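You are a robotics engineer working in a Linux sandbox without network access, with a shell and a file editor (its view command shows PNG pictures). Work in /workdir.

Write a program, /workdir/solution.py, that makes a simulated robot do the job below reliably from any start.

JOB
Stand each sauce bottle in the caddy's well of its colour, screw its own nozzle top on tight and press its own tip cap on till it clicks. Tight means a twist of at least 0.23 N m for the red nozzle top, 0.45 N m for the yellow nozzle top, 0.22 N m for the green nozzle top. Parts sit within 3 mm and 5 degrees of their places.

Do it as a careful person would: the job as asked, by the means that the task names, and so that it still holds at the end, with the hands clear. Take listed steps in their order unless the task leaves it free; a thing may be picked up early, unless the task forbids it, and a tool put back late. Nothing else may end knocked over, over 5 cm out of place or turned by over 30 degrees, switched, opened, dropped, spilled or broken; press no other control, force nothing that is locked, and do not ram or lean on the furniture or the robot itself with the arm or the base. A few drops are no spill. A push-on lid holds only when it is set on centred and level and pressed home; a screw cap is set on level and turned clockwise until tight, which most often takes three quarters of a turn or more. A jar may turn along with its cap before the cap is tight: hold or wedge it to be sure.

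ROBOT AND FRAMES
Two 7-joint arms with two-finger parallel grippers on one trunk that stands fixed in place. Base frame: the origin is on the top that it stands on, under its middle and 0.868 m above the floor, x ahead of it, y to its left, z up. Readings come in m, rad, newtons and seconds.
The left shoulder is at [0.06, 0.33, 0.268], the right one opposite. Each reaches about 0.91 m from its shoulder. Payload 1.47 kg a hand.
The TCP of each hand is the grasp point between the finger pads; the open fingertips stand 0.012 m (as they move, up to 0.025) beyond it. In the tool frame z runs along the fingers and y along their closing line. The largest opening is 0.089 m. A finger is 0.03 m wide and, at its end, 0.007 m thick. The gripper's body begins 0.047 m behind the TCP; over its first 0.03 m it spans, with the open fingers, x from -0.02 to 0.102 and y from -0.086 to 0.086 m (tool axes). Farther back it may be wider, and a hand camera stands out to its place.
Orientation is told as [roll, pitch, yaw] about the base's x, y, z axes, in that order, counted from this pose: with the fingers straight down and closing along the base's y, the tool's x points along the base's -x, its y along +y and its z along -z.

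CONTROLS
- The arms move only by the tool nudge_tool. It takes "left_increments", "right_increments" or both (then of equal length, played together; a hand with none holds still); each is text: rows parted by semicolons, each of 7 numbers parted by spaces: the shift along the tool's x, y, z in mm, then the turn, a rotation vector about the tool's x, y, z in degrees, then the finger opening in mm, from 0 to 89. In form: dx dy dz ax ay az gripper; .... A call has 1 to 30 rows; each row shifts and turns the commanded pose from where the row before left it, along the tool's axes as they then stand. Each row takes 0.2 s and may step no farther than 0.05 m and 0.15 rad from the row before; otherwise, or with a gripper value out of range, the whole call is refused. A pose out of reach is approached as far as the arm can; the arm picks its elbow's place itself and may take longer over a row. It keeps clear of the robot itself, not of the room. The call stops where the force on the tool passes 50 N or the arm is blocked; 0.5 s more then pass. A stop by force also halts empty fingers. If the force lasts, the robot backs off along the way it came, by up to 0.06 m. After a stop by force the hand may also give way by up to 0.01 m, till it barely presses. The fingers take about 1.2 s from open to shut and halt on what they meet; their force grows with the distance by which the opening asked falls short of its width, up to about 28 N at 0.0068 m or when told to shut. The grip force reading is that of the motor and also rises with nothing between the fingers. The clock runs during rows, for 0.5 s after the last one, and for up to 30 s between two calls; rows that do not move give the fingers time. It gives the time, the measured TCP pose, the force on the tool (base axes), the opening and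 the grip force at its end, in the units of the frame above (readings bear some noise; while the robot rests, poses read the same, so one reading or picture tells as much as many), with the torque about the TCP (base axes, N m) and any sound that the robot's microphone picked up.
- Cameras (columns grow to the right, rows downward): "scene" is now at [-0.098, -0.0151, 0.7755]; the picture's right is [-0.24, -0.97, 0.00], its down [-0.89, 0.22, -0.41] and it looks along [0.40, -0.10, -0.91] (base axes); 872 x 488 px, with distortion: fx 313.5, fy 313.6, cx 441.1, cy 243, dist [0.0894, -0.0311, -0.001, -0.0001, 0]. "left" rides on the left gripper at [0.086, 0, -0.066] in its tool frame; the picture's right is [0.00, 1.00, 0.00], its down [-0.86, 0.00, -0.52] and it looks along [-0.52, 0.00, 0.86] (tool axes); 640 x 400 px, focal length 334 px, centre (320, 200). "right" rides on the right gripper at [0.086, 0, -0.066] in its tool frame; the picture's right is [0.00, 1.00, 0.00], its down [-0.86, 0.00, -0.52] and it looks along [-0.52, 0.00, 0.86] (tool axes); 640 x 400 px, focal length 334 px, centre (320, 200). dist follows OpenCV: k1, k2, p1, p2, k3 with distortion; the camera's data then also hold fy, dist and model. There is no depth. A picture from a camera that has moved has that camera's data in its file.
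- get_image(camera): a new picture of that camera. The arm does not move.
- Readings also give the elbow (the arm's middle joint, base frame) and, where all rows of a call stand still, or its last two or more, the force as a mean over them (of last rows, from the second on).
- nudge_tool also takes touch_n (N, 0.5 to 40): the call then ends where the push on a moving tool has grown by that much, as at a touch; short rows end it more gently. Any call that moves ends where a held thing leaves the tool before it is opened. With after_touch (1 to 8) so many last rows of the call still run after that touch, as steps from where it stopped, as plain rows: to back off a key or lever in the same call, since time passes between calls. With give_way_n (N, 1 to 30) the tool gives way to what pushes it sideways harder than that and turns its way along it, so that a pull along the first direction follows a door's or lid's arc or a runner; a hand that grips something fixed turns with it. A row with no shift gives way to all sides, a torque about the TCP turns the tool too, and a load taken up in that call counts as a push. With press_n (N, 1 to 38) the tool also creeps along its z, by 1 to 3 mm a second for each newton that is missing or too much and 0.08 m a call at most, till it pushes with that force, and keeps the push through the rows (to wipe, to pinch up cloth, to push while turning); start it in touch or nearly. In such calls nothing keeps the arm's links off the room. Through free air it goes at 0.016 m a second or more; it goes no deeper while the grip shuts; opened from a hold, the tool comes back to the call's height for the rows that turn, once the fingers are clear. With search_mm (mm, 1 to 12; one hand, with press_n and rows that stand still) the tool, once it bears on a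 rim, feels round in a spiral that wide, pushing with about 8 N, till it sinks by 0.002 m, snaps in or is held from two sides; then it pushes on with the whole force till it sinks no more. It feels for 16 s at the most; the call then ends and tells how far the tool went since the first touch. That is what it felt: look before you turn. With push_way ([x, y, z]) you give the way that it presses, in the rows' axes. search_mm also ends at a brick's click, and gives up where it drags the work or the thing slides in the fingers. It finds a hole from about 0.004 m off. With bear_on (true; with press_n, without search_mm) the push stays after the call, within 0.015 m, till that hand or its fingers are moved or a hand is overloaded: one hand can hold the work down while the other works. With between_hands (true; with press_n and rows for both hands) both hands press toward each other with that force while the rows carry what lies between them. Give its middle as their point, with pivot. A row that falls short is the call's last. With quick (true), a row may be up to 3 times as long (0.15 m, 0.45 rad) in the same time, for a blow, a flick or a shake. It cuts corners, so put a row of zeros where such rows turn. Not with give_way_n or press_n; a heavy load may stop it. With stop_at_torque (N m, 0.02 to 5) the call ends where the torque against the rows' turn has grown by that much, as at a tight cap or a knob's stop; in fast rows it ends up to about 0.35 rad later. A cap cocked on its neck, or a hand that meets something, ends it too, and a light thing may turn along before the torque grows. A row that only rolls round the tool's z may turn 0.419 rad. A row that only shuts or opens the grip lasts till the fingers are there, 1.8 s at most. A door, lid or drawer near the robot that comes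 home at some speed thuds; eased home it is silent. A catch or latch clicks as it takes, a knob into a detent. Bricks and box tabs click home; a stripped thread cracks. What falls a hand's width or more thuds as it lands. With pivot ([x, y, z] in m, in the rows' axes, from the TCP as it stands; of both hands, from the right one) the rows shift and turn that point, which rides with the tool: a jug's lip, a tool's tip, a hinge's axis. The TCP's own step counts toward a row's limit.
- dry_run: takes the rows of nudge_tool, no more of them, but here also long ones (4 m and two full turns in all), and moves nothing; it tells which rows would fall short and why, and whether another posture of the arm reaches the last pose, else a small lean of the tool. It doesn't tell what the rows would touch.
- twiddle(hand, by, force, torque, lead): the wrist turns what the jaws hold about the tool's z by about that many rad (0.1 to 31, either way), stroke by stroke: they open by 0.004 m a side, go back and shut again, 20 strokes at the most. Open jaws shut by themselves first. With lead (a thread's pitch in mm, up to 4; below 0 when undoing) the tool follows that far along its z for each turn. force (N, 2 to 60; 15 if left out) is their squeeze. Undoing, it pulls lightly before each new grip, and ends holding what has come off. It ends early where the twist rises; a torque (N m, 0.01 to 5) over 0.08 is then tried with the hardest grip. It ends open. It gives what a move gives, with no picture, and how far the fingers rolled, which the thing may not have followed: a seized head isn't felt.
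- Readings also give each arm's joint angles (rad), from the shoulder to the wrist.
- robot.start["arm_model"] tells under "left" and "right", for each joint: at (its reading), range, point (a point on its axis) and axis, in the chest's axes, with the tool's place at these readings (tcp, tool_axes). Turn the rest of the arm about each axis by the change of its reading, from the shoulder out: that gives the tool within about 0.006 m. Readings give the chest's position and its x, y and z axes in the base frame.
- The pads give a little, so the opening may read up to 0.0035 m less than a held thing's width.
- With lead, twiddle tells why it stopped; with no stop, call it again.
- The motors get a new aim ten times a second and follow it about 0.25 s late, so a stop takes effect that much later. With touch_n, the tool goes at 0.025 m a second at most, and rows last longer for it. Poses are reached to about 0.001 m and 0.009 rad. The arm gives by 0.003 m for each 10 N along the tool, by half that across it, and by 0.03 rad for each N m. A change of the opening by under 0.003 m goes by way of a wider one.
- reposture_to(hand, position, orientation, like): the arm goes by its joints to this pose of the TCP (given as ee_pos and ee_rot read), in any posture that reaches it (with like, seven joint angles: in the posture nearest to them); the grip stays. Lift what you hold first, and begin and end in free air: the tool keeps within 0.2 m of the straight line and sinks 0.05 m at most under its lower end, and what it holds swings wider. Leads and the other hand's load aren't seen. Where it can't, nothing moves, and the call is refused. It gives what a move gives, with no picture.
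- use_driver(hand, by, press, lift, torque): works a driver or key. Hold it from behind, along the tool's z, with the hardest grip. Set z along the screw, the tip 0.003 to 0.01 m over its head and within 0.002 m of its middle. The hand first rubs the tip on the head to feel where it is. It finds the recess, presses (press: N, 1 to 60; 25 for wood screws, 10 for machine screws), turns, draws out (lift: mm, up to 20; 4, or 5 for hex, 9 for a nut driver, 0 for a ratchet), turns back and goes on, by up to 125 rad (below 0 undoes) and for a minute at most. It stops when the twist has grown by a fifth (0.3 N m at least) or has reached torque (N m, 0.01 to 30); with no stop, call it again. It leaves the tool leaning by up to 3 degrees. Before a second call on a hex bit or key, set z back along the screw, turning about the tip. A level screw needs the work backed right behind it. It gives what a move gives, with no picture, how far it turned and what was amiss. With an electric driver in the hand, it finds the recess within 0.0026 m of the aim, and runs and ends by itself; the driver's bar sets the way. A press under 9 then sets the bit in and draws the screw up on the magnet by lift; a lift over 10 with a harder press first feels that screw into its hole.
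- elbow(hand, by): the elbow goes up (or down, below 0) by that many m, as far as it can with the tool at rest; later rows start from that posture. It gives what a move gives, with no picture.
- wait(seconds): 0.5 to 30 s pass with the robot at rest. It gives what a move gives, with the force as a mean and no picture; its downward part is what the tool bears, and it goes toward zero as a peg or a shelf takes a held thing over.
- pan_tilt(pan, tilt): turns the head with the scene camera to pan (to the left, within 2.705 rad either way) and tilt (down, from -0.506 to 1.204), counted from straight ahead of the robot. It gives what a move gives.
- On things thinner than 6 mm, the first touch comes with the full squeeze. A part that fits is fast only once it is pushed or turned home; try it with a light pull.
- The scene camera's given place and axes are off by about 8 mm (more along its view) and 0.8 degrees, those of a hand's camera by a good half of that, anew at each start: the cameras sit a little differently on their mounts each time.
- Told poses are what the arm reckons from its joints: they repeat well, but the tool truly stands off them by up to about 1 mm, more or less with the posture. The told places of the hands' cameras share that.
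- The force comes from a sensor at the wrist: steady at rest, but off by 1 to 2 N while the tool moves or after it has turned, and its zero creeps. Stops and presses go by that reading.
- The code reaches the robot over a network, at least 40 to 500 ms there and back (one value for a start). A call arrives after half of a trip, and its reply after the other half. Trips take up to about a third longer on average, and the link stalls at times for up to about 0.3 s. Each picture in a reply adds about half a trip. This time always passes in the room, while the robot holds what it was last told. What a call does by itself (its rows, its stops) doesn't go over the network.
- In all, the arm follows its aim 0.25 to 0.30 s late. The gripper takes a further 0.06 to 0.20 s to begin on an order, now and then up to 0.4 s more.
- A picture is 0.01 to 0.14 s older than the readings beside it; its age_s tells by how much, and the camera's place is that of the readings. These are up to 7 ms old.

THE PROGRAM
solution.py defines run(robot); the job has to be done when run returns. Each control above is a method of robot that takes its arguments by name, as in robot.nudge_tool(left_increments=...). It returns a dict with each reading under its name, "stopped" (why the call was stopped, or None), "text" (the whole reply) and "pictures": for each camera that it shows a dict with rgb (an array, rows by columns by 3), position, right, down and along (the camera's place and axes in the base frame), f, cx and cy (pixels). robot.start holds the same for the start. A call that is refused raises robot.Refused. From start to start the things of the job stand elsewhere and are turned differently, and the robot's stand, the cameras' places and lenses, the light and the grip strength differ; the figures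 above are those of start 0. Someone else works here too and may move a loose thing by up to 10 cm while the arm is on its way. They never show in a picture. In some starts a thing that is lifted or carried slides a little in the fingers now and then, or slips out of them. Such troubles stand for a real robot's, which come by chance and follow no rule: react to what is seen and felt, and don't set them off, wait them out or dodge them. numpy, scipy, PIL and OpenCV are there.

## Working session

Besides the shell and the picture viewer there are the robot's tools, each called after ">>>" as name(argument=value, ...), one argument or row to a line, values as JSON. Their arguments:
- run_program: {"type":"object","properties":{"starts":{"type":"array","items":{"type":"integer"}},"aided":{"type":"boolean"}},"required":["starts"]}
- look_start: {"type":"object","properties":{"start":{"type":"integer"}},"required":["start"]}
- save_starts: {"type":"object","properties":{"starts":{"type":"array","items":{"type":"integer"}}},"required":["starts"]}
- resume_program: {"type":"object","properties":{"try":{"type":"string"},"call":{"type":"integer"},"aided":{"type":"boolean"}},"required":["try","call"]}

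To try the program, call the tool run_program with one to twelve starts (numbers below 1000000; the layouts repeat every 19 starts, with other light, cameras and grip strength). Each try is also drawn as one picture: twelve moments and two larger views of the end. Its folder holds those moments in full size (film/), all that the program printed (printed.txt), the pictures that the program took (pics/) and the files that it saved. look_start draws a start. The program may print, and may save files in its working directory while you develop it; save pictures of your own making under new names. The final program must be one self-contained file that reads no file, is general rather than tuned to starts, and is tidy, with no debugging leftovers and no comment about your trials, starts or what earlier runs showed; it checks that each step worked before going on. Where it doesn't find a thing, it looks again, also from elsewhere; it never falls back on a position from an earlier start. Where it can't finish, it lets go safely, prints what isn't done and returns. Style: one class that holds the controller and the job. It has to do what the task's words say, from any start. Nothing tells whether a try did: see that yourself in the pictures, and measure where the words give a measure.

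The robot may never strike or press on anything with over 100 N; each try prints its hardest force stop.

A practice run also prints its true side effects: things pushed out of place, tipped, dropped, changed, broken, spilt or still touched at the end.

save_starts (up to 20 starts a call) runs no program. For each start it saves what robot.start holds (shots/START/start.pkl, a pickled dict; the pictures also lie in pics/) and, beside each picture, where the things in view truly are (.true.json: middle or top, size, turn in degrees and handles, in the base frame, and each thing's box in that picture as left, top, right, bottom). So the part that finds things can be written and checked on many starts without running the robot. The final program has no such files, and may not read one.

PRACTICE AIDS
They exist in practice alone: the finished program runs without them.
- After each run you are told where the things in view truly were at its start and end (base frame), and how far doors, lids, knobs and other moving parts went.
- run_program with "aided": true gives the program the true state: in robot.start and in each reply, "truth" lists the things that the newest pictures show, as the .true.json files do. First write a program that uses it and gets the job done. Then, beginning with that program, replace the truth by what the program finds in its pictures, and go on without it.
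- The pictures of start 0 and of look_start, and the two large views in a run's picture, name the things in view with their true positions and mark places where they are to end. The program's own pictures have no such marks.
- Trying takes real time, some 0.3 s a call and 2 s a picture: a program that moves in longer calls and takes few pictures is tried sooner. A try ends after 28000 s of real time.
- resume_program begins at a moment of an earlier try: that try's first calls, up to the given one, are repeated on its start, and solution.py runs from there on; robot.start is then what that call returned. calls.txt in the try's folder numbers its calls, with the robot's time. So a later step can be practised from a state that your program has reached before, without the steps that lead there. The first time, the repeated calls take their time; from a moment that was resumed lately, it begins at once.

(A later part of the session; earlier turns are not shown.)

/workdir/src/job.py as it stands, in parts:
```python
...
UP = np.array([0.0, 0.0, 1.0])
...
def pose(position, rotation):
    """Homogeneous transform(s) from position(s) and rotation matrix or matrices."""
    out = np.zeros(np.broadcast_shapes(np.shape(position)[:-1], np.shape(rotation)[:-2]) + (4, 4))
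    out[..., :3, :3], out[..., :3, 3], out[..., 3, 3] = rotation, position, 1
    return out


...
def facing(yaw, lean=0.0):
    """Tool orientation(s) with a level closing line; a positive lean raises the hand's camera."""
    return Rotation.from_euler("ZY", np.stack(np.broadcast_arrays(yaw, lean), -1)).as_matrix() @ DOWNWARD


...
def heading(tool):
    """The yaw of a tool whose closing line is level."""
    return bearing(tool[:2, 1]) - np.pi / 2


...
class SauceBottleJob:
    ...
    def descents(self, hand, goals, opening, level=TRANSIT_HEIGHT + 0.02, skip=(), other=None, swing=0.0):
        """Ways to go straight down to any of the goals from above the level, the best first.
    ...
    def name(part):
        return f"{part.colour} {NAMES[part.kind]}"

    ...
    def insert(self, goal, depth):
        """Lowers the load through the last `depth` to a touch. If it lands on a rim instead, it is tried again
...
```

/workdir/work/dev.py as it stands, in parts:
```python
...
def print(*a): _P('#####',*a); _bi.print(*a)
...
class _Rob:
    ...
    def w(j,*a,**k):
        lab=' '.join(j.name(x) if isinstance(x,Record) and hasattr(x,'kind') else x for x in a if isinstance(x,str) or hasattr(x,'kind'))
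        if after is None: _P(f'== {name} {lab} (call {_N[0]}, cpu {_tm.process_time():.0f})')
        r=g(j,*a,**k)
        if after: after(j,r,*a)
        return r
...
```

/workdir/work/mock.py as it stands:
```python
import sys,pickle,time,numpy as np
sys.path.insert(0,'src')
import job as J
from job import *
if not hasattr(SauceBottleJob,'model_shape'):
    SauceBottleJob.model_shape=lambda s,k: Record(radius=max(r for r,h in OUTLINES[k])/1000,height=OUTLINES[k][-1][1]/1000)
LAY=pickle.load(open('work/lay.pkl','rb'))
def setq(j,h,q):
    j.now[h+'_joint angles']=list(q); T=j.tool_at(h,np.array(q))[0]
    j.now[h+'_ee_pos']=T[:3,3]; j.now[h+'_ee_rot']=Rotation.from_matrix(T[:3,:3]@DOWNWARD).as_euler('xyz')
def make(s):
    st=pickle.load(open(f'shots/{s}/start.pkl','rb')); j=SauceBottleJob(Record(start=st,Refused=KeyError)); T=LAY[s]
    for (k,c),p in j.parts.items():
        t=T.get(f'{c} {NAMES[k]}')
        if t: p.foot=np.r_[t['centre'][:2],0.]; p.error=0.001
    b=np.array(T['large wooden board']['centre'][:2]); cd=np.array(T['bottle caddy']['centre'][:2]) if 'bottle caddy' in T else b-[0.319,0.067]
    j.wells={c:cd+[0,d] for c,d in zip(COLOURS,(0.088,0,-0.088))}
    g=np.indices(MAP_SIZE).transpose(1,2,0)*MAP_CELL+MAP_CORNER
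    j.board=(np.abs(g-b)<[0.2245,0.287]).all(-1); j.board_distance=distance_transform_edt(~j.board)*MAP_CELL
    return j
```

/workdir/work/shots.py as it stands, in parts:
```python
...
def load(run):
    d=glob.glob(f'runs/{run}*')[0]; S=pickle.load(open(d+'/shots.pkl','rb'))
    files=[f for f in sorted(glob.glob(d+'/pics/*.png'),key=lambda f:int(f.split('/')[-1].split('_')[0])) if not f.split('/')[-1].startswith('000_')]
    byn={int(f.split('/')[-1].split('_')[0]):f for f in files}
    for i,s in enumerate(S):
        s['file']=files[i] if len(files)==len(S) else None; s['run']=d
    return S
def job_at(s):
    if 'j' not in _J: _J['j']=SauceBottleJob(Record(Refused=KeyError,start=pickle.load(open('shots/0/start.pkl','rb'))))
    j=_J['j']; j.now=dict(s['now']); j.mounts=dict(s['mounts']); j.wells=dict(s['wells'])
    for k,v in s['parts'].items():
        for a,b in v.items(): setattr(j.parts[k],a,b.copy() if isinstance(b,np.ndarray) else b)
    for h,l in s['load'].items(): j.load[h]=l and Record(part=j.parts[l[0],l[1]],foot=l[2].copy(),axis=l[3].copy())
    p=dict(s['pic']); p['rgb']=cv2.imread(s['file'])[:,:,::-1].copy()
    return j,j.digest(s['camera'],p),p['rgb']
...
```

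>>> run_program(
  starts=[24,31,20,22,9,18,0,6,21,23],
  aided=true,
)

```text
start 24: the program ran to its end; ended at 1220 s after 705 calls; force stops 0; side effects: none; picture: runs/026_start24/film.png
truly, at the start (base frame, m): red sauce bottle middle [0.136, -0.185, 0.073], turned 6.0 degrees; yellow sauce bottle middle [0.318, 0.096, 0.073], turned -12.0 degrees; green sauce bottle middle [0.161, 0.13, 0.073], turned 33.0 degrees; red nozzle top middle [0.188, -0.058, 0.025], turned 81.0 degrees; red tip cap middle [0.167, -0.314, 0.011], turned 45.0 degrees; yellow nozzle top middle [0.213, -0.569, 0.025], turned 37.0 degrees; yellow tip cap middle [0.201, -0.264, 0.011], turned 7.0 degrees; green nozzle top middle [0.273, -0.705, 0.025], turned 123.0 degrees; green tip cap middle [0.265, -0.448, 0.011], turned 140.0 degrees; fork middle [0.498, -0.134, 0.022], turned 20.0 degrees; fork middle [0.59, -0.021, 0.025], turned 68.0 degrees; fork middle [0.641, -0.002, 0.022], turned 144.0 degrees; large wooden board middle [0.605, -0.163, 0.006], turned -90.0 degrees; slotted spoon middle [0.53, -0.247, 0.022], turned -105.0 degrees; fork middle [0.658, -0.125, 0.022], turned -34.0 degrees; bottle caddy middle [0.285, -0.23, 0.026], turned -90.0 degrees
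truly, at the end (base frame, m): red sauce bottle middle [0.287, -0.141, 0.08], turned -19.0 degrees; yellow sauce bottle middle [0.287, -0.228, 0.08], turned -38.0 degrees; green sauce bottle middle [0.284, -0.316, 0.08], turned -5.0 degrees; red nozzle top middle [0.287, -0.141, 0.162], turned 84.0 degrees; red tip cap middle [0.287, -0.141, 0.182], turned 82.0 degrees; yellow nozzle top middle [0.287, -0.228, 0.162], turned 127.0 degrees; yellow tip cap middle [0.287, -0.228, 0.182], turned 66.0 degrees; green nozzle top middle [0.284, -0.316, 0.162], turned 75.0 degrees; green tip cap middle [0.284, -0.316, 0.182], turned -161.0 degrees
DROP red tip cap
Trouble: the red tip cap slipped out.
DROP green sauce bottle
Trouble: the green sauce bottle slipped out.
DROP green nozzle top
Trouble: the green nozzle top slipped out.
The green nozzle top took a twist of 0.37 N m.
The yellow nozzle top took a twist of 0.68 N m.
DROP red nozzle top
Trouble: the red nozzle top slipped out.
The red nozzle top took a twist of 0.40 N m.
All done.

start 31: the program ran to its end; ended at 1289 s after 683 calls; force stops 0; side effects: none; picture: runs/026_start31/film.png
truly, at the start (base frame, m): red sauce bottle middle [0.327, -0.437, 0.073], turned -108.0 degrees; yellow sauce bottle middle [0.328, -0.015, 0.073], turned 87.0 degrees; green sauce bottle middle [0.149, -0.265, 0.073], turned -78.0 degrees; red nozzle top middle [0.146, 0.069, 0.025], turned 61.0 degrees; red tip cap middle [0.345, -0.515, 0.011], turned -174.0 degrees; yellow nozzle top middle [0.168, -0.339, 0.025], turned -94.0 degrees; yellow tip cap middle [0.296, 0.087, 0.011], turned 17.0 degrees; slotted spoon middle [0.53, -0.247, 0.022], turned -105.0 degrees; fork middle [0.498,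 -0.134, 0.022], turned 20.0 degrees; fork middle [0.59, -0.021, 0.025], turned 68.0 degrees; fork middle [0.641, -0.002, 0.022], turned 144.0 degrees; bottle caddy middle [0.285, -0.23, 0.026], turned -90.0 degrees; large wooden board middle [0.605, -0.163, 0.006], turned -90.0 degrees; fork middle [0.658, -0.125, 0.022], turned -34.0 degrees; spoon middle [0.678, -0.172, 0.018], turned -15.0 degrees
truly, at the end (base frame, m): red sauce bottle middle [0.286, -0.142, 0.08], turned -75.0 degrees; yellow sauce bottle middle [0.284, -0.231, 0.08], turned 26.0 degrees; green sauce bottle middle [0.285, -0.318, 0.08], turned -74.0 degrees; red nozzle top middle [0.286, -0.142, 0.162], turned -39.0 degrees; red tip cap middle [0.286, -0.142, 0.182], turned -140.0 degrees; yellow nozzle top middle [0.284, -0.231, 0.162], turned -100.0 degrees; yellow tip cap middle [0.284, -0.231, 0.182], turned 47.0 degrees; green nozzle top middle [0.285, -0.318, 0.162], turned 16.0 degrees; green tip cap middle [0.285, -0.318, 0.182], turned -108.0 degrees
DROP green nozzle top
Trouble: the green nozzle top slipped out.
DROP green tip cap
Trouble: the green tip cap slipped out.
The green nozzle top took a twist of 0.39 N m.
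The yellow nozzle top took a twist of 0.69 N m.
DROP red nozzle top
Trouble: the red nozzle top slipped out.
The red nozzle top took a twist of 0.39 N m.
DROP red tip cap
Trouble: the red tip cap slipped out.
All done.

start 20: the program ran to its end; ended at 2017 s after 1094 calls; force stops 0; side effects: none; picture: runs/026_start20/film.png
truly, at the start (base frame, m): red sauce bottle middle [0.287, -0.527, 0.073], turned -177.0 degrees; yellow sauce bottle middle [0.149, -0.213, 0.073], turned -26.0 degrees; green sauce bottle middle [0.132, -0.1, 0.073], turned -77.0 degrees; red nozzle top middle [0.343, 0.089, 0.025], turned -171.0 degrees; red tip cap middle [0.222, -0.603, 0.011], turned -177.0 degrees; yellow nozzle top middle [0.076, -0.495, 0.025], turned -19.0 degrees; yellow tip cap middle [0.34, -0.135, 0.011], turned 16.0 degrees; green nozzle top middle [0.166, -0.39, 0.025], turned -112.0 degrees; green tip cap middle [0.282, -0.635, 0.011], turned -56.0 degrees; fork middle [0.59, -0.121, 0.025], turned 68.0 degrees; fork middle [0.641, -0.102, 0.022], turned 144.0 degrees; fork middle [0.498, -0.234, 0.022], turned 20.0 degrees; fork middle [0.658, -0.225, 0.022], turned -34.0 degrees; large wooden board middle [0.604, -0.263, 0.006], turned -90.0 degrees; spoon middle [0.678, -0.272, 0.018], turned -15.0 degrees; slotted spoon middle [0.53, -0.347, 0.022], turned -105.0 degrees
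truly, at the end (base frame, m): red sauce bottle middle [0.286, -0.242, 0.08], turned -88.0 degrees; yellow sauce bottle middle [0.287, -0.329, 0.08], turned -22.0 degrees; green sauce bottle middle [0.287, -0.417, 0.08], turned -136.0 degrees; red nozzle top middle [0.286, -0.242, 0.162], turned -131.0 degrees; red tip cap middle [0.286, -0.242, 0.182], turned -132.0 degrees; yellow nozzle top middle [0.287, -0.329, 0.162], turned 25.0 degrees; yellow tip cap middle [0.395, 0.046, 0.008], turned 64.0 degrees; green nozzle top middle [0.287, -0.417, 0.162], turned -56.0 degrees; green tip cap middle [0.287, -0.417, 0.182], turned -56.0 degrees
DROP green nozzle top
Trouble: the green nozzle top slipped out.
The green nozzle top took a twist of 0.36 N m.
The yellow nozzle top took a twist of 0.70 N m.
DROP yellow tip cap
Trouble: the yellow tip cap slipped out.
Trouble: the yellow tip cap is hard to get at.
Trouble: the yellow tip cap is hard to get at.
Trouble: the yellow tip cap is hard to get at.
Trouble: the yellow tip cap is hard to get at.
Trouble: the yellow tip cap is hard to get at.
The red nozzle top took a twist of 0.40 N m.
Trouble: neither hand can get at the yellow tip cap.
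Trouble: neither hand can get at the yellow tip cap.
Trouble: neither hand can get at the yellow tip cap.
Trouble: neither hand can get at the yellow tip cap.
Trouble: neither hand can get at the yellow tip cap.
Trouble: neither hand can get at the yellow tip cap.
Not done: yellow tip cap.

start 22: the program ran to its end; ended at 1185 s after 677 calls; force stops 0; side effects: none; picture: runs/026_start22/film.png
truly, at the start (base frame, m): red sauce bottle middle [0.171, -0.195, 0.073], turned -44.0 degrees; yellow sauce bottle middle [0.184, -0.095, 0.073], turned -169.0 degrees; green sauce bottle middle [0.179, 0.121, 0.073], turned 158.0 degrees; red nozzle top middle [0.226, 0.036, 0.025], turned -90.0 degrees; red tip cap middle [0.175, -0.444, 0.011], turned -179.0 degrees; yellow nozzle top middle [0.218, -0.384, 0.025], turned -8.0 degrees; yellow tip cap middle [0.099, -0.086, 0.011], turned 97.0 degrees; green nozzle top middle [0.258, -0.457, 0.025], turned 104.0 degrees; green tip cap middle [0.353, -0.349, 0.011], turned -90.0 degrees; fork middle [0.498, -0.084, 0.022], turned 20.0 degrees; fork middle [0.59, 0.029, 0.025], turned 68.0 degrees; large wooden board middle [0.605, -0.113, 0.006], turned -90.0 degrees; slotted spoon middle [0.53, -0.197, 0.022], turned -105.0 degrees; fork middle [0.641, 0.048, 0.022], turned 144.0 degrees; fork middle [0.658, -0.075, 0.022], turned -34.0 degrees; bottle caddy middle [0.285, -0.18, 0.026], turned -90.0 degrees
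truly, at the end (base frame, m): red sauce bottle middle [0.286, -0.092, 0.08], turned -39.0 degrees; yellow sauce bottle middle [0.284, -0.179, 0.08], turned 176.0 degrees; green sauce bottle middle [0.285, -0.268, 0.08], turned 83.0 degrees; red nozzle top middle [0.286, -0.092, 0.162], turned -39.0 degrees; red tip cap middle [0.286, -0.092, 0.182], turned -118.0 degrees; yellow nozzle top middle [0.284, -0.179, 0.162], turned 48.0 degrees; yellow tip cap middle [0.284, -0.179, 0.182], turned -65.0 degrees; green nozzle top middle [0.285, -0.268, 0.162], turned -154.0 degrees; green tip cap middle [0.285, -0.268, 0.182], turned -142.0 degrees
DROP green tip cap
Trouble: the green tip cap slipped out.
DROP yellow nozzle top
Trouble: the yellow nozzle top slipped out.
DROP yellow tip cap
Trouble: the yellow tip cap slipped out.
The green nozzle top took a twist of 0.36 N m.
The yellow nozzle top took a twist of 0.68 N m.
solution.py:871: RuntimeWarning: Mean of empty slice.
  return doubt - contrasts.mean(1)
  ret = um.true_divide(
The red nozzle top took a twist of 0.38 N m.
All done.

start 9: the program ran to its end; ended at 876 s after 486 calls; force stops 0; side effects: none; picture: runs/026_start9/film.png
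truly, at the start (base frame, m): red sauce bottle middle [0.31, -0.425, 0.073], turned -98.0 degrees; yellow sauce bottle middle [0.07, -0.12, 0.073], turned 79.0 degrees; green sauce bottle middle [0.16, -0.153, 0.073], turned -96.0 degrees; red nozzle top middle [0.132, 0.068, 0.025], turned -57.0 degrees; red tip cap middle [0.368, -0.547, 0.011], turned -102.0 degrees; yellow nozzle top middle [0.144, -0.239, 0.025], turned -45.0 degrees; yellow tip cap middle [0.176, -0.059, 0.011], turned -140.0 degrees; green nozzle top middle [0.297, -0.636, 0.025], turned 66.0 degrees; green tip cap middle [0.176, -0.37, 0.011], turned 174.0 degrees; fork middle [0.498, -0.134, 0.022], turned 20.0 degrees; fork middle [0.59, -0.021, 0.025], turned 68.0 degrees; fork middle [0.641, -0.002, 0.022], turned 144.0 degrees; large wooden board middle [0.605, -0.163, 0.006], turned -90.0 degrees; fork middle [0.658, -0.125, 0.022], turned -34.0 degrees; slotted spoon middle [0.53, -0.247, 0.022], turned -105.0 degrees; bottle caddy middle [0.285, -0.23, 0.026], turned -90.0 degrees
truly, at the end (base frame, m): red sauce bottle middle [0.286, -0.141, 0.08], turned -26.0 degrees; yellow sauce bottle middle [0.287, -0.229, 0.08], turned 75.0 degrees; green sauce bottle middle [0.287, -0.317, 0.08], turned -112.0 degrees; red nozzle top middle [0.286, -0.141, 0.162], turned -17.0 degrees; red tip cap middle [0.286, -0.141, 0.182], turned -42.0 degrees; yellow nozzle top middle [0.287, -0.229, 0.162], turned -96.0 degrees; yellow tip cap middle [0.287, -0.229, 0.182], turned -169.0 degrees; green nozzle top middle [0.287, -0.317, 0.162], turned 104.0 degrees; green tip cap middle [0.287, -0.317, 0.182], turned -113.0 degrees
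The green nozzle top took a twist of 0.41 N m.
The yellow nozzle top took a twist of 0.70 N m.
The red nozzle top took a twist of 0.42 N m.
All done.

start 18: the program ran to its end; ended at 1126 s after 590 calls; force stops 0; side effects: none; picture: runs/026_start18/film.png
truly, at the start (base frame, m): red sauce bottle middle [0.261, -0.544, 0.073], turned -25.0 degrees; yellow sauce bottle middle [0.321, -0.088, 0.073], turned -80.0 degrees; green sauce bottle middle [0.233, -0.116, 0.073], turned -116.0 degrees; red nozzle top middle [0.261, 0.086, 0.025], turned 9.0 degrees; red tip cap middle [0.323, -0.654, 0.011], turned -157.0 degrees; yellow nozzle top middle [0.171, -0.406, 0.025], turned 143.0 degrees; yellow tip cap middle [0.336, 0.021, 0.011], turned 62.0 degrees; green nozzle top middle [0.258, -0.668, 0.025], turned -97.0 degrees; green tip cap middle [0.358, -0.703, 0.011], turned 14.0 degrees; fork middle [0.59, -0.121, 0.025], turned 68.0 degrees; fork middle [0.498, -0.234, 0.022], turned 20.0 degrees; fork middle [0.641, -0.102, 0.022], turned 144.0 degrees; bottle caddy middle [0.285, -0.33, 0.026], turned -90.0 degrees; large wooden board middle [0.605, -0.263, 0.006], turned -90.0 degrees; fork middle [0.658, -0.225, 0.022], turned -34.0 degrees; slotted spoon middle [0.53, -0.347, 0.022], turned -105.0 degrees
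truly, at the end (base frame, m): red sauce bottle middle [0.286, -0.241, 0.08], turned 69.0 degrees; yellow sauce bottle middle [0.286, -0.329, 0.08], turned -155.0 degrees; green sauce bottle middle [0.285, -0.417, 0.08], turned -145.0 degrees; red nozzle top middle [0.286, -0.241, 0.162], turned -80.0 degrees; red tip cap middle [0.286, -0.241, 0.182], turned -134.0 degrees; yellow nozzle top middle [0.216, -0.331, 0.015], turned 176.0 degrees; yellow tip cap middle [0.336, 0.021, 0.011], turned 62.0 degrees; green nozzle top middle [0.285, -0.417, 0.162], turned 158.0 degrees; green tip cap middle [0.285, -0.417, 0.182], turned 14.0 degrees
DROP yellow nozzle top
Trouble: the yellow nozzle top slipped out.
Trouble: neither hand can get at the yellow nozzle top.
DROP green nozzle top
Trouble: the green nozzle top slipped out.
The green nozzle top took a twist of 0.37 N m.
Trouble: neither hand can get at the yellow nozzle top.
Trouble: neither hand can get at the yellow nozzle top.
Trouble: neither hand can get at the yellow nozzle top.
Trouble: neither hand can get at the yellow nozzle top.
Trouble: neither hand can get at the yellow nozzle top.
Trouble: neither hand can get at the yellow nozzle top.
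DROP red nozzle top
Trouble: the red nozzle top slipped out.
The red nozzle top took a twist of 0.38 N m.
DROP red tip cap
Trouble: the red tip cap slipped out.
Trouble: neither hand can get at the yellow nozzle top.
Trouble: neither hand can get at the yellow nozzle top.
Trouble: neither hand can get at the yellow nozzle top.
Trouble: neither hand can get at the yellow nozzle top.
Trouble: neither hand can get at the yellow nozzle top.
Trouble: neither hand can get at the yellow nozzle top.
Not done: yellow nozzle top, yellow tip cap.

start 0: the program ran to its end; ended at 932 s after 518 calls; force stops 0; side effects: none; picture: runs/026_start0/film.png
truly, at the start (base frame, m): red sauce bottle middle [0.213, -0.375, 0.073], turned -3.0 degrees; yellow sauce bottle middle [0.273, 0.143, 0.073], turned -67.0 degrees; green sauce bottle middle [0.169, 0.016, 0.073], turned 105.0 degrees; red nozzle top middle [0.144, 0.151, 0.025], turned 10.0 degrees; red tip cap middle [0.245, -0.539, 0.011], turned -161.0 degrees; yellow nozzle top middle [0.107, -0.455, 0.025], turned 124.0 degrees; yellow tip cap middle [0.209, 0.278, 0.011], turned 6.0 degrees; green nozzle top middle [0.3, -0.592, 0.025], turned 170.0 degrees; green tip cap middle [0.291, -0.485, 0.011], turned -85.0 degrees; fork middle [0.448, -0.084, 0.022], turned 20.0 degrees; fork middle [0.54, 0.029, 0.025], turned 68.0 degrees; large wooden board middle [0.554, -0.113, 0.006], turned -90.0 degrees; fork middle [0.591, 0.048, 0.022], turned 144.0 degrees; fork middle [0.608, -0.075, 0.022], turned -34.0 degrees; slotted spoon middle [0.48, -0.197, 0.022], turned -105.0 degrees; spoon middle [0.628, -0.122, 0.018], turned -15.0 degrees
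truly, at the end (base frame, m): red sauce bottle middle [0.234, -0.092, 0.08], turned 98.0 degrees; yellow sauce bottle middle [0.236, -0.179, 0.08], turned -114.0 degrees; green sauce bottle middle [0.235, -0.267, 0.08], turned 65.0 degrees; red nozzle top middle [0.234, -0.092, 0.162], turned 158.0 degrees; red tip cap middle [0.234, -0.092, 0.182], turned -117.0 degrees; yellow nozzle top middle [0.236, -0.179, 0.162], turned -63.0 degrees; yellow tip cap middle [0.236, -0.179, 0.182], turned 37.0 degrees; green nozzle top middle [0.235, -0.267, 0.162], turned -119.0 degrees; green tip cap middle [0.235, -0.267, 0.182], turned -84.0 degrees
The green nozzle top took a twist of 0.37 N m.
The yellow nozzle top took a twist of 0.69 N m.
The red nozzle top took a twist of 0.39 N m.
All done.

start 6: the program ran to its end; ended at 2605 s after 1480 calls; force stops 0; side effects: green sauce nozzle on the floor; picture: runs/026_start6/film.png
truly, at the start (base frame, m): red sauce bottle middle [0.138, -0.245, 0.073], turned 5.0 degrees; yellow sauce bottle middle [0.208, 0.068, 0.073], turned -11.0 degrees; green sauce bottle middle [0.263, 0.15, 0.073], turned -50.0 degrees; red nozzle top middle [0.149, -0.087, 0.025], turned -161.0 degrees; red tip cap middle [0.168, -0.484, 0.011], turned -26.0 degrees; yellow nozzle top middle [0.253, -0.596, 0.025], turned 168.0 degrees; yellow tip cap middle [0.332, 0.157, 0.011], turned 113.0 degrees; green nozzle top middle [0.356, -0.597, 0.025], turned 125.0 degrees; green tip cap middle [0.304, -0.505, 0.011], turned 32.0 degrees; fork middle [0.498, -0.134, 0.022], turned 20.0 degrees; bottle caddy middle [0.285, -0.23, 0.026], turned -90.0 degrees; fork middle [0.59, -0.021, 0.025], turned 68.0 degrees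; slotted spoon middle [0.53, -0.247, 0.022], turned -105.0 degrees; large wooden board middle [0.604, -0.163, 0.006], turned -90.0 degrees; fork middle [0.641, -0.002, 0.022], turned 144.0 degrees; fork middle [0.658, -0.125, 0.022], turned -34.0 degrees
truly, at the end (base frame, m): red sauce bottle middle [0.286, -0.142, 0.08], turned 6.0 degrees; yellow sauce bottle middle [0.286, -0.229, 0.08], turned -4.0 degrees; green sauce bottle middle [0.287, -0.319, 0.08], turned -140.0 degrees; red nozzle top middle [0.286, -0.142, 0.162], turned -177.0 degrees; red tip cap middle [0.342, -0.388, 0.008], turned -74.0 degrees; yellow nozzle top middle [0.286, -0.229, 0.162], turned 156.0 degrees; yellow tip cap middle [0.286, -0.229, 0.182], turned 98.0 degrees; green tip cap middle [0.301, -0.506, 0.011], turned 34.0 degrees; bottle caddy middle [0.285, -0.23, 0.026], turned -90.0 degrees; slotted spoon middle [0.53, -0.247, 0.022], turned -105.0 degrees
DROP red nozzle top
Trouble: the red nozzle top slipped out.
DROP red tip cap
Trouble: the red tip cap slipped out.
DROP green nozzle top
Trouble: the green nozzle top slipped out.
Trouble: the green nozzle top was not found.
The yellow nozzle top took a twist of 0.69 N m.
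The red nozzle top took a twist of 0.38 N m.
Trouble: the red tip cap is hard to get at.
Trouble: the red tip cap is hard to get at.
Trouble: the red tip cap is hard to get at.
Trouble: the red tip cap is hard to get at.
Trouble: the red tip cap is hard to get at.
Trouble: the red tip cap is hard to get at.
Trouble: the green nozzle top was not found.
Trouble: the red tip cap is hard to get at.
ys_to(hand, part, to_mount) if way.effort < limit])
  File "solution.py", line 529, in hover
    if self.in_reach(hand, way):
       ~~~~~~~~~~~~~^^^^^^^^^^^
  File "solution.py", line 518, in in_reach
    return "fall short" not in self.robot.dry_run(**{hand + "_increments": rows})["text"]
                               ~~~~~~~~~~~~~~~~~~^^^^^^^^^^^^^^^^^^^^^^^^^^^^^^^^
  File "solution.py", line 1528, in f
    if s.job and s.job.now.get('t',0)>2600: raise SystemError('dev time limit')
                                            ^^^^^^^^^^^^^^^^^^^^^^^^^^^^^^^^^^^
SystemError: dev time limit

start 21: the program ran to its end; ended at 1624 s after 1021 calls; force stops 0; side effects: green sauce tip on the floor; picture: runs/026_start21/film.png
truly, at the start (base frame, m): red sauce bottle middle [0.229, -0.536, 0.073], turned 1.0 degrees; yellow sauce bottle middle [0.304, -0.12, 0.073], turned 103.0 degrees; green sauce bottle middle [0.224, 0.094, 0.073], turned -13.0 degrees; red nozzle top middle [0.226, -0.084, 0.025], turned -29.0 degrees; red tip cap middle [0.274, -0.627, 0.011], turned 2.0 degrees; yellow nozzle top middle [0.178, -0.405, 0.025], turned 32.0 degrees; yellow tip cap middle [0.18, -0.267, 0.011], turned 34.0 degrees; green nozzle top middle [0.232, -0.736, 0.025], turned -9.0 degrees; green tip cap middle [0.049, -0.573, 0.011], turned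 171.0 degrees; fork middle [0.59, -0.121, 0.025], turned 68.0 degrees; fork middle [0.641, -0.102, 0.022], turned 144.0 degrees; fork middle [0.498, -0.234, 0.022], turned 20.0 degrees; large wooden board middle [0.604, -0.263, 0.006], turned -90.0 degrees; fork middle [0.658, -0.225, 0.022], turned -34.0 degrees; slotted spoon middle [0.53, -0.347, 0.022], turned -105.0 degrees; spoon middle [0.678, -0.272, 0.018], turned -15.0 degrees
truly, at the end (base frame, m): red sauce bottle middle [0.287, -0.241, 0.08], turned 97.0 degrees; yellow sauce bottle middle [0.286, -0.329, 0.08], turned 54.0 degrees; green sauce bottle middle [0.284, -0.417, 0.08], turned 33.0 degrees; red nozzle top middle [0.287, -0.241, 0.162], turned 54.0 degrees; red tip cap middle [0.287, -0.241, 0.182], turned 2.0 degrees; yellow nozzle top middle [0.286, -0.329, 0.162], turned 52.0 degrees; yellow tip cap middle [0.286, -0.329, 0.182], turned 50.0 degrees; green nozzle top middle [0.284, -0.417, 0.17], turned 31.0 degrees; green tip cap middle [-0.291, -0.457, -0.86], turned 51.0 degrees
DROP green tip cap
Trouble: the green tip cap slipped out.
Trouble: the green tip cap was not found.
Trouble: the green sauce bottle slipped out.
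Trouble: there is no room to hold the green sauce bottle.
Trouble: there is no room to hold the green sauce bottle.
Trouble: there is no room to hold the green sauce bottle.
Trouble: there is no room to hold the green sauce bottle.
Trouble: no free way for the left arm.
Trouble: there is no room to hold the green sauce bottle.
DROP yellow sauce bottle
Trouble: the yellow sauce bottle slipped out.
The yellow nozzle top took a twist of 0.69 N m.
DROP red nozzle top
Trouble: the red nozzle top slipped out.
The red nozzle top took a twist of 0.41 N m.
DROP red tip cap
Trouble: the red tip cap slipped out.
Trouble: the red tip cap slipped out.
Trouble: there is no room to hold the green sauce bottle.
Trouble: there is no room to hold the green sauce bottle.
Trouble: there is no room to hold the green sauce bottle.
Trouble: there is no room to hold the green sauce bottle.
Trouble: there is no room to hold the green sauce bottle.
Trouble: there is no room to hold the green sauce bottle.
Not done: green nozzle top, green tip cap.

start 23: the program ran to its end; ended at 956 s after 577 calls; force stops 0; side effects: none; picture: runs/026_start23/film.png
truly, at the start (base frame, m): red sauce bottle middle [0.327, -0.394, 0.073], turned 161.0 degrees; yellow sauce bottle middle [0.139, -0.103, 0.073], turned -176.0 degrees; green sauce bottle middle [0.386, 0.227, 0.073], turned -118.0 degrees; red nozzle top middle [0.255, 0.077, 0.025], turned 37.0 degrees; red tip cap middle [0.307, -0.526, 0.011], turned -158.0 degrees; yellow nozzle top middle [0.192, -0.458, 0.025], turned -67.0 degrees; yellow tip cap middle [0.171, -0.04, 0.011], turned 0.0 degrees; green nozzle top middle [0.185, -0.336, 0.025], turned 40.0 degrees; green tip cap middle [0.218, -0.567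, 0.011], turned -111.0 degrees; fork middle [0.498, -0.084, 0.022], turned 20.0 degrees; fork middle [0.59, 0.029, 0.025], turned 68.0 degrees; large wooden board middle [0.604, -0.113, 0.006], turned -90.0 degrees; fork middle [0.641, 0.048, 0.022], turned 144.0 degrees; slotted spoon middle [0.53, -0.197, 0.022], turned -105.0 degrees; fork middle [0.658, -0.075, 0.022], turned -34.0 degrees; bottle caddy middle [0.285, -0.18, 0.026], turned -90.0 degrees
truly, at the end (base frame, m): red sauce bottle middle [0.287, -0.091, 0.08], turned -149.0 degrees; yellow sauce bottle middle [0.285, -0.18, 0.08], turned 166.0 degrees; green sauce bottle middle [0.286, -0.268, 0.08], turned 175.0 degrees; red nozzle top middle [0.287, -0.091, 0.162], turned 140.0 degrees; red tip cap middle [0.287, -0.091, 0.182], turned -84.0 degrees; yellow nozzle top middle [0.285, -0.18, 0.162], turned 63.0 degrees; yellow tip cap middle [0.285, -0.18, 0.182], turned -27.0 degrees; green nozzle top middle [0.286, -0.268, 0.162], turned -99.0 degrees; green tip cap middle [0.286, -0.268, 0.182], turned 8.0 degrees
DROP green nozzle top
Trouble: the green nozzle top slipped out.
The green nozzle top took a twist of 0.37 N m.
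The yellow nozzle top took a twist of 0.70 N m.
DROP red nozzle top
Trouble: the red nozzle top slipped out.
The red nozzle top took a twist of 0.38 N m.
DROP red tip cap
Trouble: the red tip cap slipped out.
All done.
```

```bash
cd /workdir; grep -v '^  [0-9]' runs/026_start21/out.txt | grep -B30 -A3 -m1 'no room to hold' | cut -c1-220; n=$(grep -n -m1 'no room to hold' runs/026_start21/out.txt | cut -d: -f1); sed -n "$((n-6)),$((n+24))p" runs/026_start21/out.txt | sed -E 's/F\[[^]]*\] T\[[^]]*\]//' | cut -c1-220; grep -B8 -A8 'nan' runs/026_start22/out.txt | sed -E 's/F\[[^]]*\] T\[[^]]*\]//' | cut -c1-220
```

```text
== pick right green sauce bottle (call 412, cpu 73)
     seen right gb 0.86 e1.7 tilt90/90 az-179 [0 1 0]
     seen right gb 0.75 e0.9 tilt90/90 az-179 [0 1 0]
== set_down right (call 421, cpu 74)
     gauge [ 89.26   0.   -31.6 ] pitch -119.0 agree 0.03 score 0.17 green sauce bottle: err [-1.9  2.3 -7.3] true [0.095, -0.599, 0.211] tilt 90
     seen right 
== take green sauce bottle (call 430, cpu 76)
== look_at  (call 430, cpu 76)
     seen right rb 1.00 e2.7 [-1 -1 -1]; rc 1.00 e3.3 [ 0  1 -1]; gb 0.98 e2.3 tilt90/90 az136 [ 0 -1  0]; gt 0.98 e2.7 [1 0 0]
== look_at  (call 434, cpu 78)
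     seen right rb 0.95 e2.7 [-1  0 -1]; rc 1.00 e2.0 [ 0  2 -1]; yc 1.00 e2.3 [-1 -2 -1]; gb 0.99 e2.2 tilt90/90 az136 [ 0 -1  0]; gt 1.00 e2.0 [ 1 -1  0]
== pick right green sauce bottle (call 441, cpu 79)
     seen right rb 1.00 e2.8 [ 0  1 -1]; rc 1.00 e2.0 [ 0  2 -1]; gb 0.98 e2.5 tilt90/90 az136 [1 0 0]; gt 1.00 e2.0 [ 1 -1  0]
     seen right rb 1.00 e2.8 [ 0  1 -1]; gb 0.98 e2.5 tilt90/90 az136 [1 0 0]; gt 1.00 e2.0 [ 1 -1  0]
== line_up green sauce bottle (call 449, cpu 80)
     gauge [-97.91   0.    30.7 ] pitch 77.1 agree 0.58 score 0.24 green sauce bottle: err [-0.  -0.3 -0.1] true [0.286, -0.418, 0.273] tilt 1
     measure well [ 0.2841 -0.4192] [0.285, -0.33, 0.026] [] []
== insert  (call 459, cpu 82)
== set_top green nozzle top (call 465, cpu 82)
== take green nozzle top (call 465, cpu 82)
== pick right green nozzle top (call 468, cpu 83)
     seen right rc 1.00 e2.0 [ 0  0 -1]; gt 1.00 e1.8 [ 1 -1  0]
     seen right rc 1.00 e1.6 [ 0  0 -1]; gt 0.98 e1.2 [ 1 -1  0]
== line_up green nozzle top (call 478, cpu 84)
     gauge [ 0.14 -0.   26.62] pitch -0.1 agree 0.69 score 0.43 green nozzle top: err [ 0.4  1.1 -0.5] true [0.284, -0.42, 0.246] tilt 0
     measure well [ 0.2855 -0.418 ] [0.285, -0.33, 0.026] ['green sauce bottle: err [ 1.   0.2 -0.5] true [0.285, -0.417, 0.08] tilt 0'] [np.float64(0.8), np.float64(0.79)]
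== insert  (call 488, cpu 86)
     contact side [-0.9215  0.3884  0.    ] true [0.286, -0.418, 0.178] [0.286, -0.417, 0.08]
== tighten green nozzle top (call 500, cpu 86)
== hold_bottle green (call 500, cpu 86)
##### Trouble: there is no room to hold the green sauce bottle.
== tighten green nozzle top (call 503, cpu 86)
== hold_bottle green (call 503, cpu 86)
##### Trouble: there is no room to hold the green sauce bottle.
  500 [743.4|1256] r 3r [-0.1, 0.1, -59.2, 0.0, 0.0, 0.0] g62  -> [0.2855, -0.4168, 0.2294] [0.002, 0.0, 0.108]  w0.0624 q[-1.4, -1.2, 0.71, 2.65, 0.65, 1.58, 1.95] 
== tighten green nozzle top (call 500, cpu 86)
== hold_bottle green (call 500, cpu 86)
  501 [745.4|1259] r 7r [0.0, 0.3, -170.2, 0.0, 0.0, 0.0] g62  -> [0.2857, -0.4167, 0.4004] [0.002, 0.0, 0.108]  w0.0624 q[-1.49, -0.99, 0.5, 2.13, 0.44, 1.91, 1.99] 
  502 [747.0|1261] r 1r [0.0, 0.0, 0.0, 0.0, 0.0, 0.0] g56  -> [0.2858, -0.4166, 0.4] [0.002, 0.0, 0.108]  w0.0556 q[-1.49, -0.99, 0.5, 2.13, 0.44, 1.91, 1.99] 
  503 [748.2|1263] l 1r [0.0, 0.0, 0.0, 0.0, 0.0, 0.0] g74  -> [0.2411, 0.6863, 0.3483] [0.003, 0.001, -2.042]  w0.074 q[-1.06, -0.27, -0.04, 1.97, -0.01, 1.43, 0.0] 
##### Trouble: there is no room to hold the green sauce bottle.
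== tighten green nozzle top (call 503, cpu 86)
== hold_bottle green (call 503, cpu 86)
##### Trouble: there is no room to hold the green sauce bottle.
== clear_hands  (call 503, cpu 87)
  504 [751.9|1267] r repost dq=0.030 -> [0.2414, -0.6868, 0.3482] [-0.002, -0.002, 2.04]  w0.0556 q[-1.07, -0.26, -0.03, 1.97, -0.0, 1.44, 0.01] 
== tighten green nozzle top (call 504, cpu 87)
== hold_bottle green (call 504, cpu 87)
  505 [753.1|1269] r 3r [-0.1, -0.1, -52.9, 0.0, 0.0, 0.0] g56  -> [0.2416, -0.686, 0.4014] [0.0, 0.0, 2.038]  w0.0556 q[-1.06, -0.24, -0.03, 1.79, -0.01, 1.59, 0.01] 
##### Trouble: there is no room to hold the green sauce bottle.
== tighten green nozzle top (call 505, cpu 88)
== hold_bottle green (call 505, cpu 88)
##### Trouble: there is no room to hold the green sauce bottle.
== clear_hands  (call 505, cpu 88)
  506 [755.3|1272] r repost dq=0.048 -> [0.2413, -0.6868, 0.348] [-0.002, -0.002, 2.038]  w0.0556 q[-1.05, -0.26, -0.04, 1.97, -0.01, 1.44, 0.01] 
== tighten green nozzle top (call 506, cpu 88)
== hold_bottle green (call 506, cpu 88)
  507 [756.5|1273] r 3r [-0.1, -0.1, -53.1, 0.0, 0.0, 0.0] g56  -> [0.2412, -0.6859, 0.4011] [-0.002, 0.0, 2.038]  w0.0556 q[-1.04, -0.24, -0.05, 1.79, -0.01, 1.59, 0.01] 
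##### Trouble: no free way for the left arm.
== tighten green nozzle top (call 507, cpu 107)
== hold_bottle green (call 507, cpu 107)
##### Trouble: there is no room to hold the green sauce bottle.
== clear_hands  (call 507, cpu 107)
  508 [776.2|1311] r repost dq=0.065 -> [0.2414, -0.6865, 0.3481] [0.0, -0.002, 2.038]  w0.0556 q[-1.03, -0.26, -0.06, 1.97, -0.01, 1.44, 0.02] 
== stand_bottle yellow sauce bottle (call 508, cpu 107)
  532 [931.1|1759] r 1r [0.0, 0.0, 0.0, 0.0, 0.0, 0.0] g0  -> [0.1705, -0.1896, 0.1066] [-0.002, 0.799, 1.831]  w0.052 q[0.41, -0.3, 0.96, 2.71, -0.16, 1.31, 2.67] 
  533 [933.4|1762] r 8r [132.6, -0.3, -129.0, 0.0, 0.0, 0.0] g0  -> [0.1701, -0.1895, 0.2913] [0.0, 0.799, 1.833]  w0.052 q[0.52, -0.67, 0.7, 2.41, -0.16, 1.85, 2.3]  INHAND [-21, 1, 28] tilt 0
== line_up red sauce bottle (call 533, cpu 131)
  534 [935.2|1765] r repost dq=0.032 -> [0.2837, -0.087, 0.3065] [0.0, 0.796, 2.096]  w0.052 q[0.77, -0.18, 0.46, 2.1, -0.52, 1.73, 2.3]  INHAND [-20, 0, 28] tilt 0
  536 [937.0|1768] r repost dq=0.038 -> [0.3955, -0.0789, 0.3068] [-0.003, 0.001, 1.693]  w0.0515 q[0.55, -0.21, 0.08, 2.04, 0.02, 1.31, 2.08]  INHAND [-21, 0, 28] tilt 45
  539 pic right
  540 [940.3|1774] r repost dq=0.035 -> [0.2828, -0.0868, 0.3071] [0.001, 0.792, 2.098]  w0.0515 q[0.73, -0.19, 0.49, 2.1, -0.52, 1.73, 2.29]  INHAND [-21, 0, 27] tilt 0
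  542 pic right
     gauge [-77.36   0.    71.06] pitch 49.3 agree 0.33 score nan red sauce bottle: err [-2.4  2.9  1.4] true [0.286, -0.091, 0.273] tilt 0
     measure well [ 0.2843 -0.0904] [0.285, -0.18, 0.026] [] []
== insert  (call 542, cpu 132)
  543 [944.3|1783] r 6r [-100.8, 0.5, 94.4, -0.1, 4.0, 0.1] g0  -> [0.2831, -0.0874, 0.1692] [-0.004, 0.861, 2.089]  w0.0515 q[0.73, 0.05, 0.53, 2.29, -0.62, 1.5, 2.59]  INHAND [-21, 0, 28] tilt 4
  544 [946.7|1787] r 30r [-44.9, 0.2, 38.6, 0.0, 0.0, 0.0] g0 touch_n=3 -> [0.283, -0.0871, 0.1566] [-0.002, 0.861, 2.089]  w0.0515 q[0.73, 0.08, 0.53, 2.29, -0.63, 1.48, 2.62] STOP stopped in row 8 (right hand): the for
  545 [947.9|1788] r wait -> [0.283, -0.0871, 0.1566] [-0.002, 0.861, 2.089]  w0.0515 q[0.73, 0.08, 0.53, 2.29, -0.63, 1.48, 2.62]  INHAND [-21, 0, 27] tilt 4
  546 [948.9|1790] r 2r [-2.3, 0.0, 2.0, 0.0, 0.0, 0.0] g0  -> [0.2828, -0.0868, 0.1564] [-0.004, 0.864, 2.088]  w0.0515 q[0.73, 0.09, 0.53, 2.29, -0.64, 1.48, 2.62]  INHAND [-21, 0, 27] tilt 4
  547 [950.1|1792] r wait -> [0.2828, -0.0868, 0.1564] [-0.004, 0.864, 2.088]  w0.0515 q[0.73, 0.09, 0.53, 2.29, -0.64, 1.48, 2.62]  INHAND [-21, 0, 27] tilt 4
  548 [951.2|1795] r 2r [3.0, -0.0, -2.6, 0.0, 0.0, 0.0] g0  -> [0.2837, -0.0878, 0.1576] [-0.004, 0.86, 2.088]  w0.0515 q[0.73, 0.08, 0.53, 2.3, -0.63, 1.48, 2.61]  INHAND [-21, -1, 28] tilt 4
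```

```bash
cd /workdir && python work/shots.py 026_start22 1 2 539 542; sed -n '/^  548 /,/^  575 /p' runs/026_start22/out.txt | sed -E 's/ q\[[^]]*\]//' | cut -c1-220 | head -30; cat > work/t19.py <<'E'
import sys; sys.path.insert(0,'work')
from shots import *
S=load('026_start21')
s=[s for s in S if s['n']<500][-1]; j,v,im=job_at(s)
j.load['right']=None
t=j.parts['top','green']; b=j.parts['bottle','green']; t.stage='set'; t.foot=np.r_[b.foot[:2],0.145]; t.axis=UP
for p in j.parts.values(): print(j.name(p),p.stage,p.foot,p.error)
m=make(2); j.board_distance=m.board_distance
setq(j,'right',[-1.49,-0.99,0.5,2.13,0.44,1.91,1.99])
rot=facing(*(g.ravel() for g in np.meshgrid(np.linspace(-np.pi,np.pi,36,False),(1.48,1.42))))
goals=pose(np.r_[b.foot[:2],0.104]-0.008*rot[:,:,2],rot)
for skip in ([b,t],[b,t,j.parts['bottle','yellow']],list(j.parts.values())):
  for k in range(3):
    W=j.descents('left',goals,0.074,0.2,skip); print(len(skip),len(W),[(round(heading(w.goal),2),round(w.effort,1)) for w in W[:8]])
E
python work/t19.py
```

```text
  548 [951.2|1795] r 2r [3.0, -0.0, -2.6, 0.0, 0.0, 0.0] g0  -> [0.2837, -0.0878, 0.1576] [-0.004, 0.86, 2.088] F[-0.3, 0.0, -0.8] T[-0.06, -0.05, 0.03] w0.0515  INHAND [-21, -1, 28] tilt 4
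     contact side [ 0.0434 -0.9991  0.    ] true [0.288, -0.094, 0.124] []
  549 [952.3|1796] r 2r [1.2, -0.7, -4.7, 0.0, 0.1, -0.2] g0  -> [0.282, -0.0851, 0.1617] [0.007, 0.866, 2.105] F[0.1, 0.2, -0.6] T[-0.04, -0.01, -0.02] w0.0515  INHAND [-21, 0, 28] tilt 4
  550 [953.4|1798] r 2r [-0.1, -0.9, 0.0, 0.0, 0.0, 0.0] g0  -> [0.2833, -0.0845, 0.1613] [0.007, 0.866, 2.105] F[-0.1, 0.2, -0.6] T[-0.05, -0.02, -0.01] w0.0515  INHAND [-21, 0, 27] tilt 4
  551 [955.0|1801] r 27r [-40.6, -0.2, 34.5, 0.0, 0.0, 0.0] g0 touch_n=3 -> [0.2831, -0.0846, 0.1559] [0.009, 0.866, 2.105] F[-0.3, 0.0, -0.1] T[0.01, 0.04, 0.0] w0.0515 STOP stopped in row 5 (right hand): the force on t
  552 [956.1|1803] r wait -> [0.2832, -0.0846, 0.156] [0.009, 0.866, 2.105] F[-0.1, -0.5, -0.3] T[0.02, 0.04, 0.0] w0.0515  INHAND [-21, 0, 28] tilt 4
  553 [957.2|1804] r 2r [-2.3, -0.0, 1.9, 0.0, 0.0, 0.0] g0  -> [0.2823, -0.0842, 0.1547] [0.014, 0.867, 2.108] F[-3.3, -0.8, 4.8] T[-0.16, 0.11, -0.02] w0.0515  INHAND [-21, 0, 28] tilt 5
  554 [958.4|1806] r wait -> [0.2822, -0.0842, 0.1545] [0.016, 0.868, 2.11] F[-3.3, -0.7, 4.3] T[-0.15, 0.13, -0.02] w0.0515  INHAND [-21, 0, 28] tilt 5
  555 [959.5|1808] r 2r [3.1, 0.0, -2.6, 0.0, 0.0, 0.0] g0  -> [0.2831, -0.0844, 0.1573] [0.007, 0.866, 2.103] F[0.0, -0.2, -0.6] T[-0.01, -0.01, 0.01] w0.0515  INHAND [-20, 0, 27] tilt 4
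     contact side [ 0.8801 -0.4748  0.    ] true [0.287, -0.091, 0.124] []
  556 [960.6|1809] r 2r [1.7, 1.2, -3.5, 0.0, -0.3, 0.3] g0  -> [0.2815, -0.0837, 0.1608] [-0.003, 0.86, 2.087] F[0.0, -0.1, -0.6] T[-0.02, -0.02, 0.01] w0.0515  INHAND [-21, 0, 28] tilt 4
  557 [962.3|1811] r 27r [-40.0, 0.1, 34.5, 0.0, 0.0, 0.0] g0 touch_n=3 -> [0.2811, -0.0837, 0.1545] [-0.002, 0.86, 2.087] F[0.1, -0.1, 0.0] T[0.04, 0.02, -0.01] w0.0515 STOP stopped in row 5 (right hand): the force on t
  558 [963.5|1813] r wait -> [0.281, -0.0837, 0.1547] [-0.002, 0.86, 2.087] F[-0.1, 0.0, -0.1] T[0.03, 0.0, 0.01] w0.0515  INHAND [-21, 0, 28] tilt 4
  559 [964.5|1814] r 2r [-2.3, 0.0, 2.0, 0.0, 0.0, 0.0] g0  -> [0.2807, -0.0831, 0.1533] [0.004, 0.862, 2.091] F[-2.7, -0.8, 5.9] T[-0.11, 0.12, -0.07] w0.0515  INHAND [-21, 0, 27] tilt 4
  560 [965.7|1816] r wait -> [0.2807, -0.083, 0.1533] [0.004, 0.862, 2.091] F[-2.8, -0.6, 5.8] T[-0.14, 0.11, -0.07] w0.0515  INHAND [-21, 0, 27] tilt 4
  561 [966.8|1817] r 2r [3.0, 0.0, -2.6, 0.0, 0.0, 0.0] g0  -> [0.2816, -0.0835, 0.155] [-0.003, 0.86, 2.088] F[0.1, -0.4, -0.2] T[0.06, 0.02, 0.01] w0.0515  INHAND [-21, -1, 28] tilt 4
     contact side [ 0.8821 -0.4711  0.    ] true [0.286, -0.09, 0.121] []
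  562 [967.9|1819] r 2r [2.3, 1.6, -4.3, 0.1, 0.1, -0.2] g0  -> [0.2794, -0.0827, 0.1599] [-0.004, 0.861, 2.096] F[0.2, 0.3, -0.4] T[-0.03, 0.02, -0.04] w0.0515  INHAND [-21, -1, 28] tilt 4
  563 [973.5|1826] r 26r [-39.4, 0.1, 33.8, 0.0, 0.0, 0.0] g0 touch_n=3 -> [0.2796, -0.0832, 0.1145] [-0.002, 0.858, 2.098] F[-0.1, -0.1, 0.9] T[0.02, 0.01, 0.01] w0.0515 STOP stopped in row 25 (right hand): the force on
  564 [974.8|1828] r 1r [0.0, 0.0, 0.0, 0.0, 0.0, 0.0] g72  -> [0.2796, -0.0832, 0.1145] [-0.002, 0.86, 2.098] F[0.2, -0.2, 0.3] T[0.05, 0.03, 0.0] w0.0715 
  565 [976.5|1830] r 5r [88.2, -0.2, -75.9, 0.0, 0.0, 0.0] g72  -> [0.2794, -0.0831, 0.231] [-0.002, 0.858, 2.098] F[-0.2, 0.0, 0.3] T[0.03, -0.02, 0.03] w0.0715 
== set_top red nozzle top (call 565, cpu 132)
== take red nozzle top (call 565, cpu 132)
  566 [979.3|1833] r repost dq=0.027 -> [0.2846, -0.0285, 0.2269] [0.366, 0.318, 3.072] F[-0.3, 0.1, 0.8] T[0.03, -0.02, 0.03] w0.0715 
  567 [981.7|1835] r repost dq=0.081 -> [0.2259, 0.0344, 0.2048] [0.0, 0.002, -2.095] F[-0.4, 0.1, 0.8] T[0.0, -0.07, 0.01] w0.0715 
== pick right red nozzle top (call 568, cpu 133)
  569 [983.1|1836] r 1r [0.0, 0.0, 0.0, 0.0, 0.0, 0.0] g62  -> [0.2257, 0.0343, 0.2043] [0.0, 0.0, -2.096] F[-0.5, -0.2, 0.5] T[0.04, -0.09, 0.01] w0.0624 
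  571 pic right
     seen right rt 1.00 e1.8 [ 1 -1  0]
  572 [986.7|1841] r 6r [1.0, 0.9, 122.8, 0.0, 0.0, -0.1] g62  -> [0.2272, 0.0345, 0.0818] [0.0, 0.0, -2.096] F[-0.8, 0.1, 0.6] T[0.0, -0.13, 0.02] w0.0624 
red sauce bottle loose [ 0.23 -0.54  0.  ] 0.0027512531377296397
red nozzle top loose [ 0.23 -0.08  0.  ] 0.0026850947301402402
red tip cap loose [ 0.27 -0.63 -0.  ] 0.0015968973165305825
yellow sauce bottle loose [ 0.31 -0.12 -0.  ] 0.004356821743224055
yellow nozzle top loose [ 0.18 -0.41 -0.  ] 0.0035030458338732736
yellow tip cap loose [ 0.18 -0.27 -0.  ] 0.002297352603002323
green sauce bottle home [ 0.28 -0.42  0.01] 0.001
green nozzle top set [ 0.28 -0.42  0.14] 0.0012300836003185866
green tip cap loose [0.59 0.44 0.01] 0.011505296821450085
2 1 [(np.float64(0.87), np.float64(5.8))]
2 0 []
2 1 [(np.float64(0.87), np.float64(6.1))]
3 39 [(np.float64(0.87), np.float64(1.7)), (np.float64(0.87), np.float64(1.8)), (np.float64(0.87), np.float64(1.9)), (np.float64(0.87), np.float64(1.9)), (np.float64(0.87), np.float64(2.1)), (np.float64(0.87), np.float64(2.0)), (np.float64(0.87), np.float64(2.2)), (np.float64(0.87), np.float64(2.3))]
3 38 [(np.float64(0.87), np.float64(1.7)), (np.float64(0.87), np.float64(1.8)), (np.float64(0.87), np.float64(1.8)), (np.float64(0.87), np.float64(2.1)), (np.float64(0.87), np.float64(2.1)), (np.float64(0.87), np.float64(2.0)), (np.float64(1.05), np.float64(2.3)), (np.float64(0.87), np.float64(2.2))]
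3 37 [(np.float64(0.87), np.float64(1.8)), (np.float64(0.87), np.float64(1.9)), (np.float64(0.87), np.float64(2.1)), (np.float64(0.87), np.float64(2.0)), (np.float64(0.87), np.float64(2.0)), (np.float64(0.87), np.float64(2.1)), (np.float64(0.87), np.float64(2.1)), (np.float64(1.05), np.float64(2.3))]
9 42 [(np.float64(0.87), np.float64(1.8)), (np.float64(0.87), np.float64(2.1)), (np.float64(0.87), np.float64(2.2)), (np.float64(0.87), np.float64(2.3)), (np.float64(1.05), np.float64(2.3)), (np.float64(1.05), np.float64(2.4)), (np.float64(0.87), np.float64(2.3)), (np.float64(0.87), np.float64(2.3))]
9 38 [(np.float64(0.87), np.float64(1.7)), (np.float64(0.87), np.float64(1.8)), (np.float64(0.87), np.float64(2.1)), (np.float64(0.87), np.float64(2.1)), (np.float64(0.87), np.float64(2.1)), (np.float64(0.87), np.float64(2.2)), (np.float64(0.87), np.float64(2.2)), (np.float64(1.05), np.float64(2.4))]
9 32 [(np.float64(0.87), np.float64(1.8)), (np.float64(0.87), np.float64(1.8)), (np.float64(0.87), np.float64(2.1)), (np.float64(0.87), np.float64(2.2)), (np.float64(1.05), np.float64(2.4)), (np.float64(1.05), np.float64(2.4)), (np.float64(1.05), np.float64(2.4)), (np.float64(0.87), np.float64(2.5))]
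```

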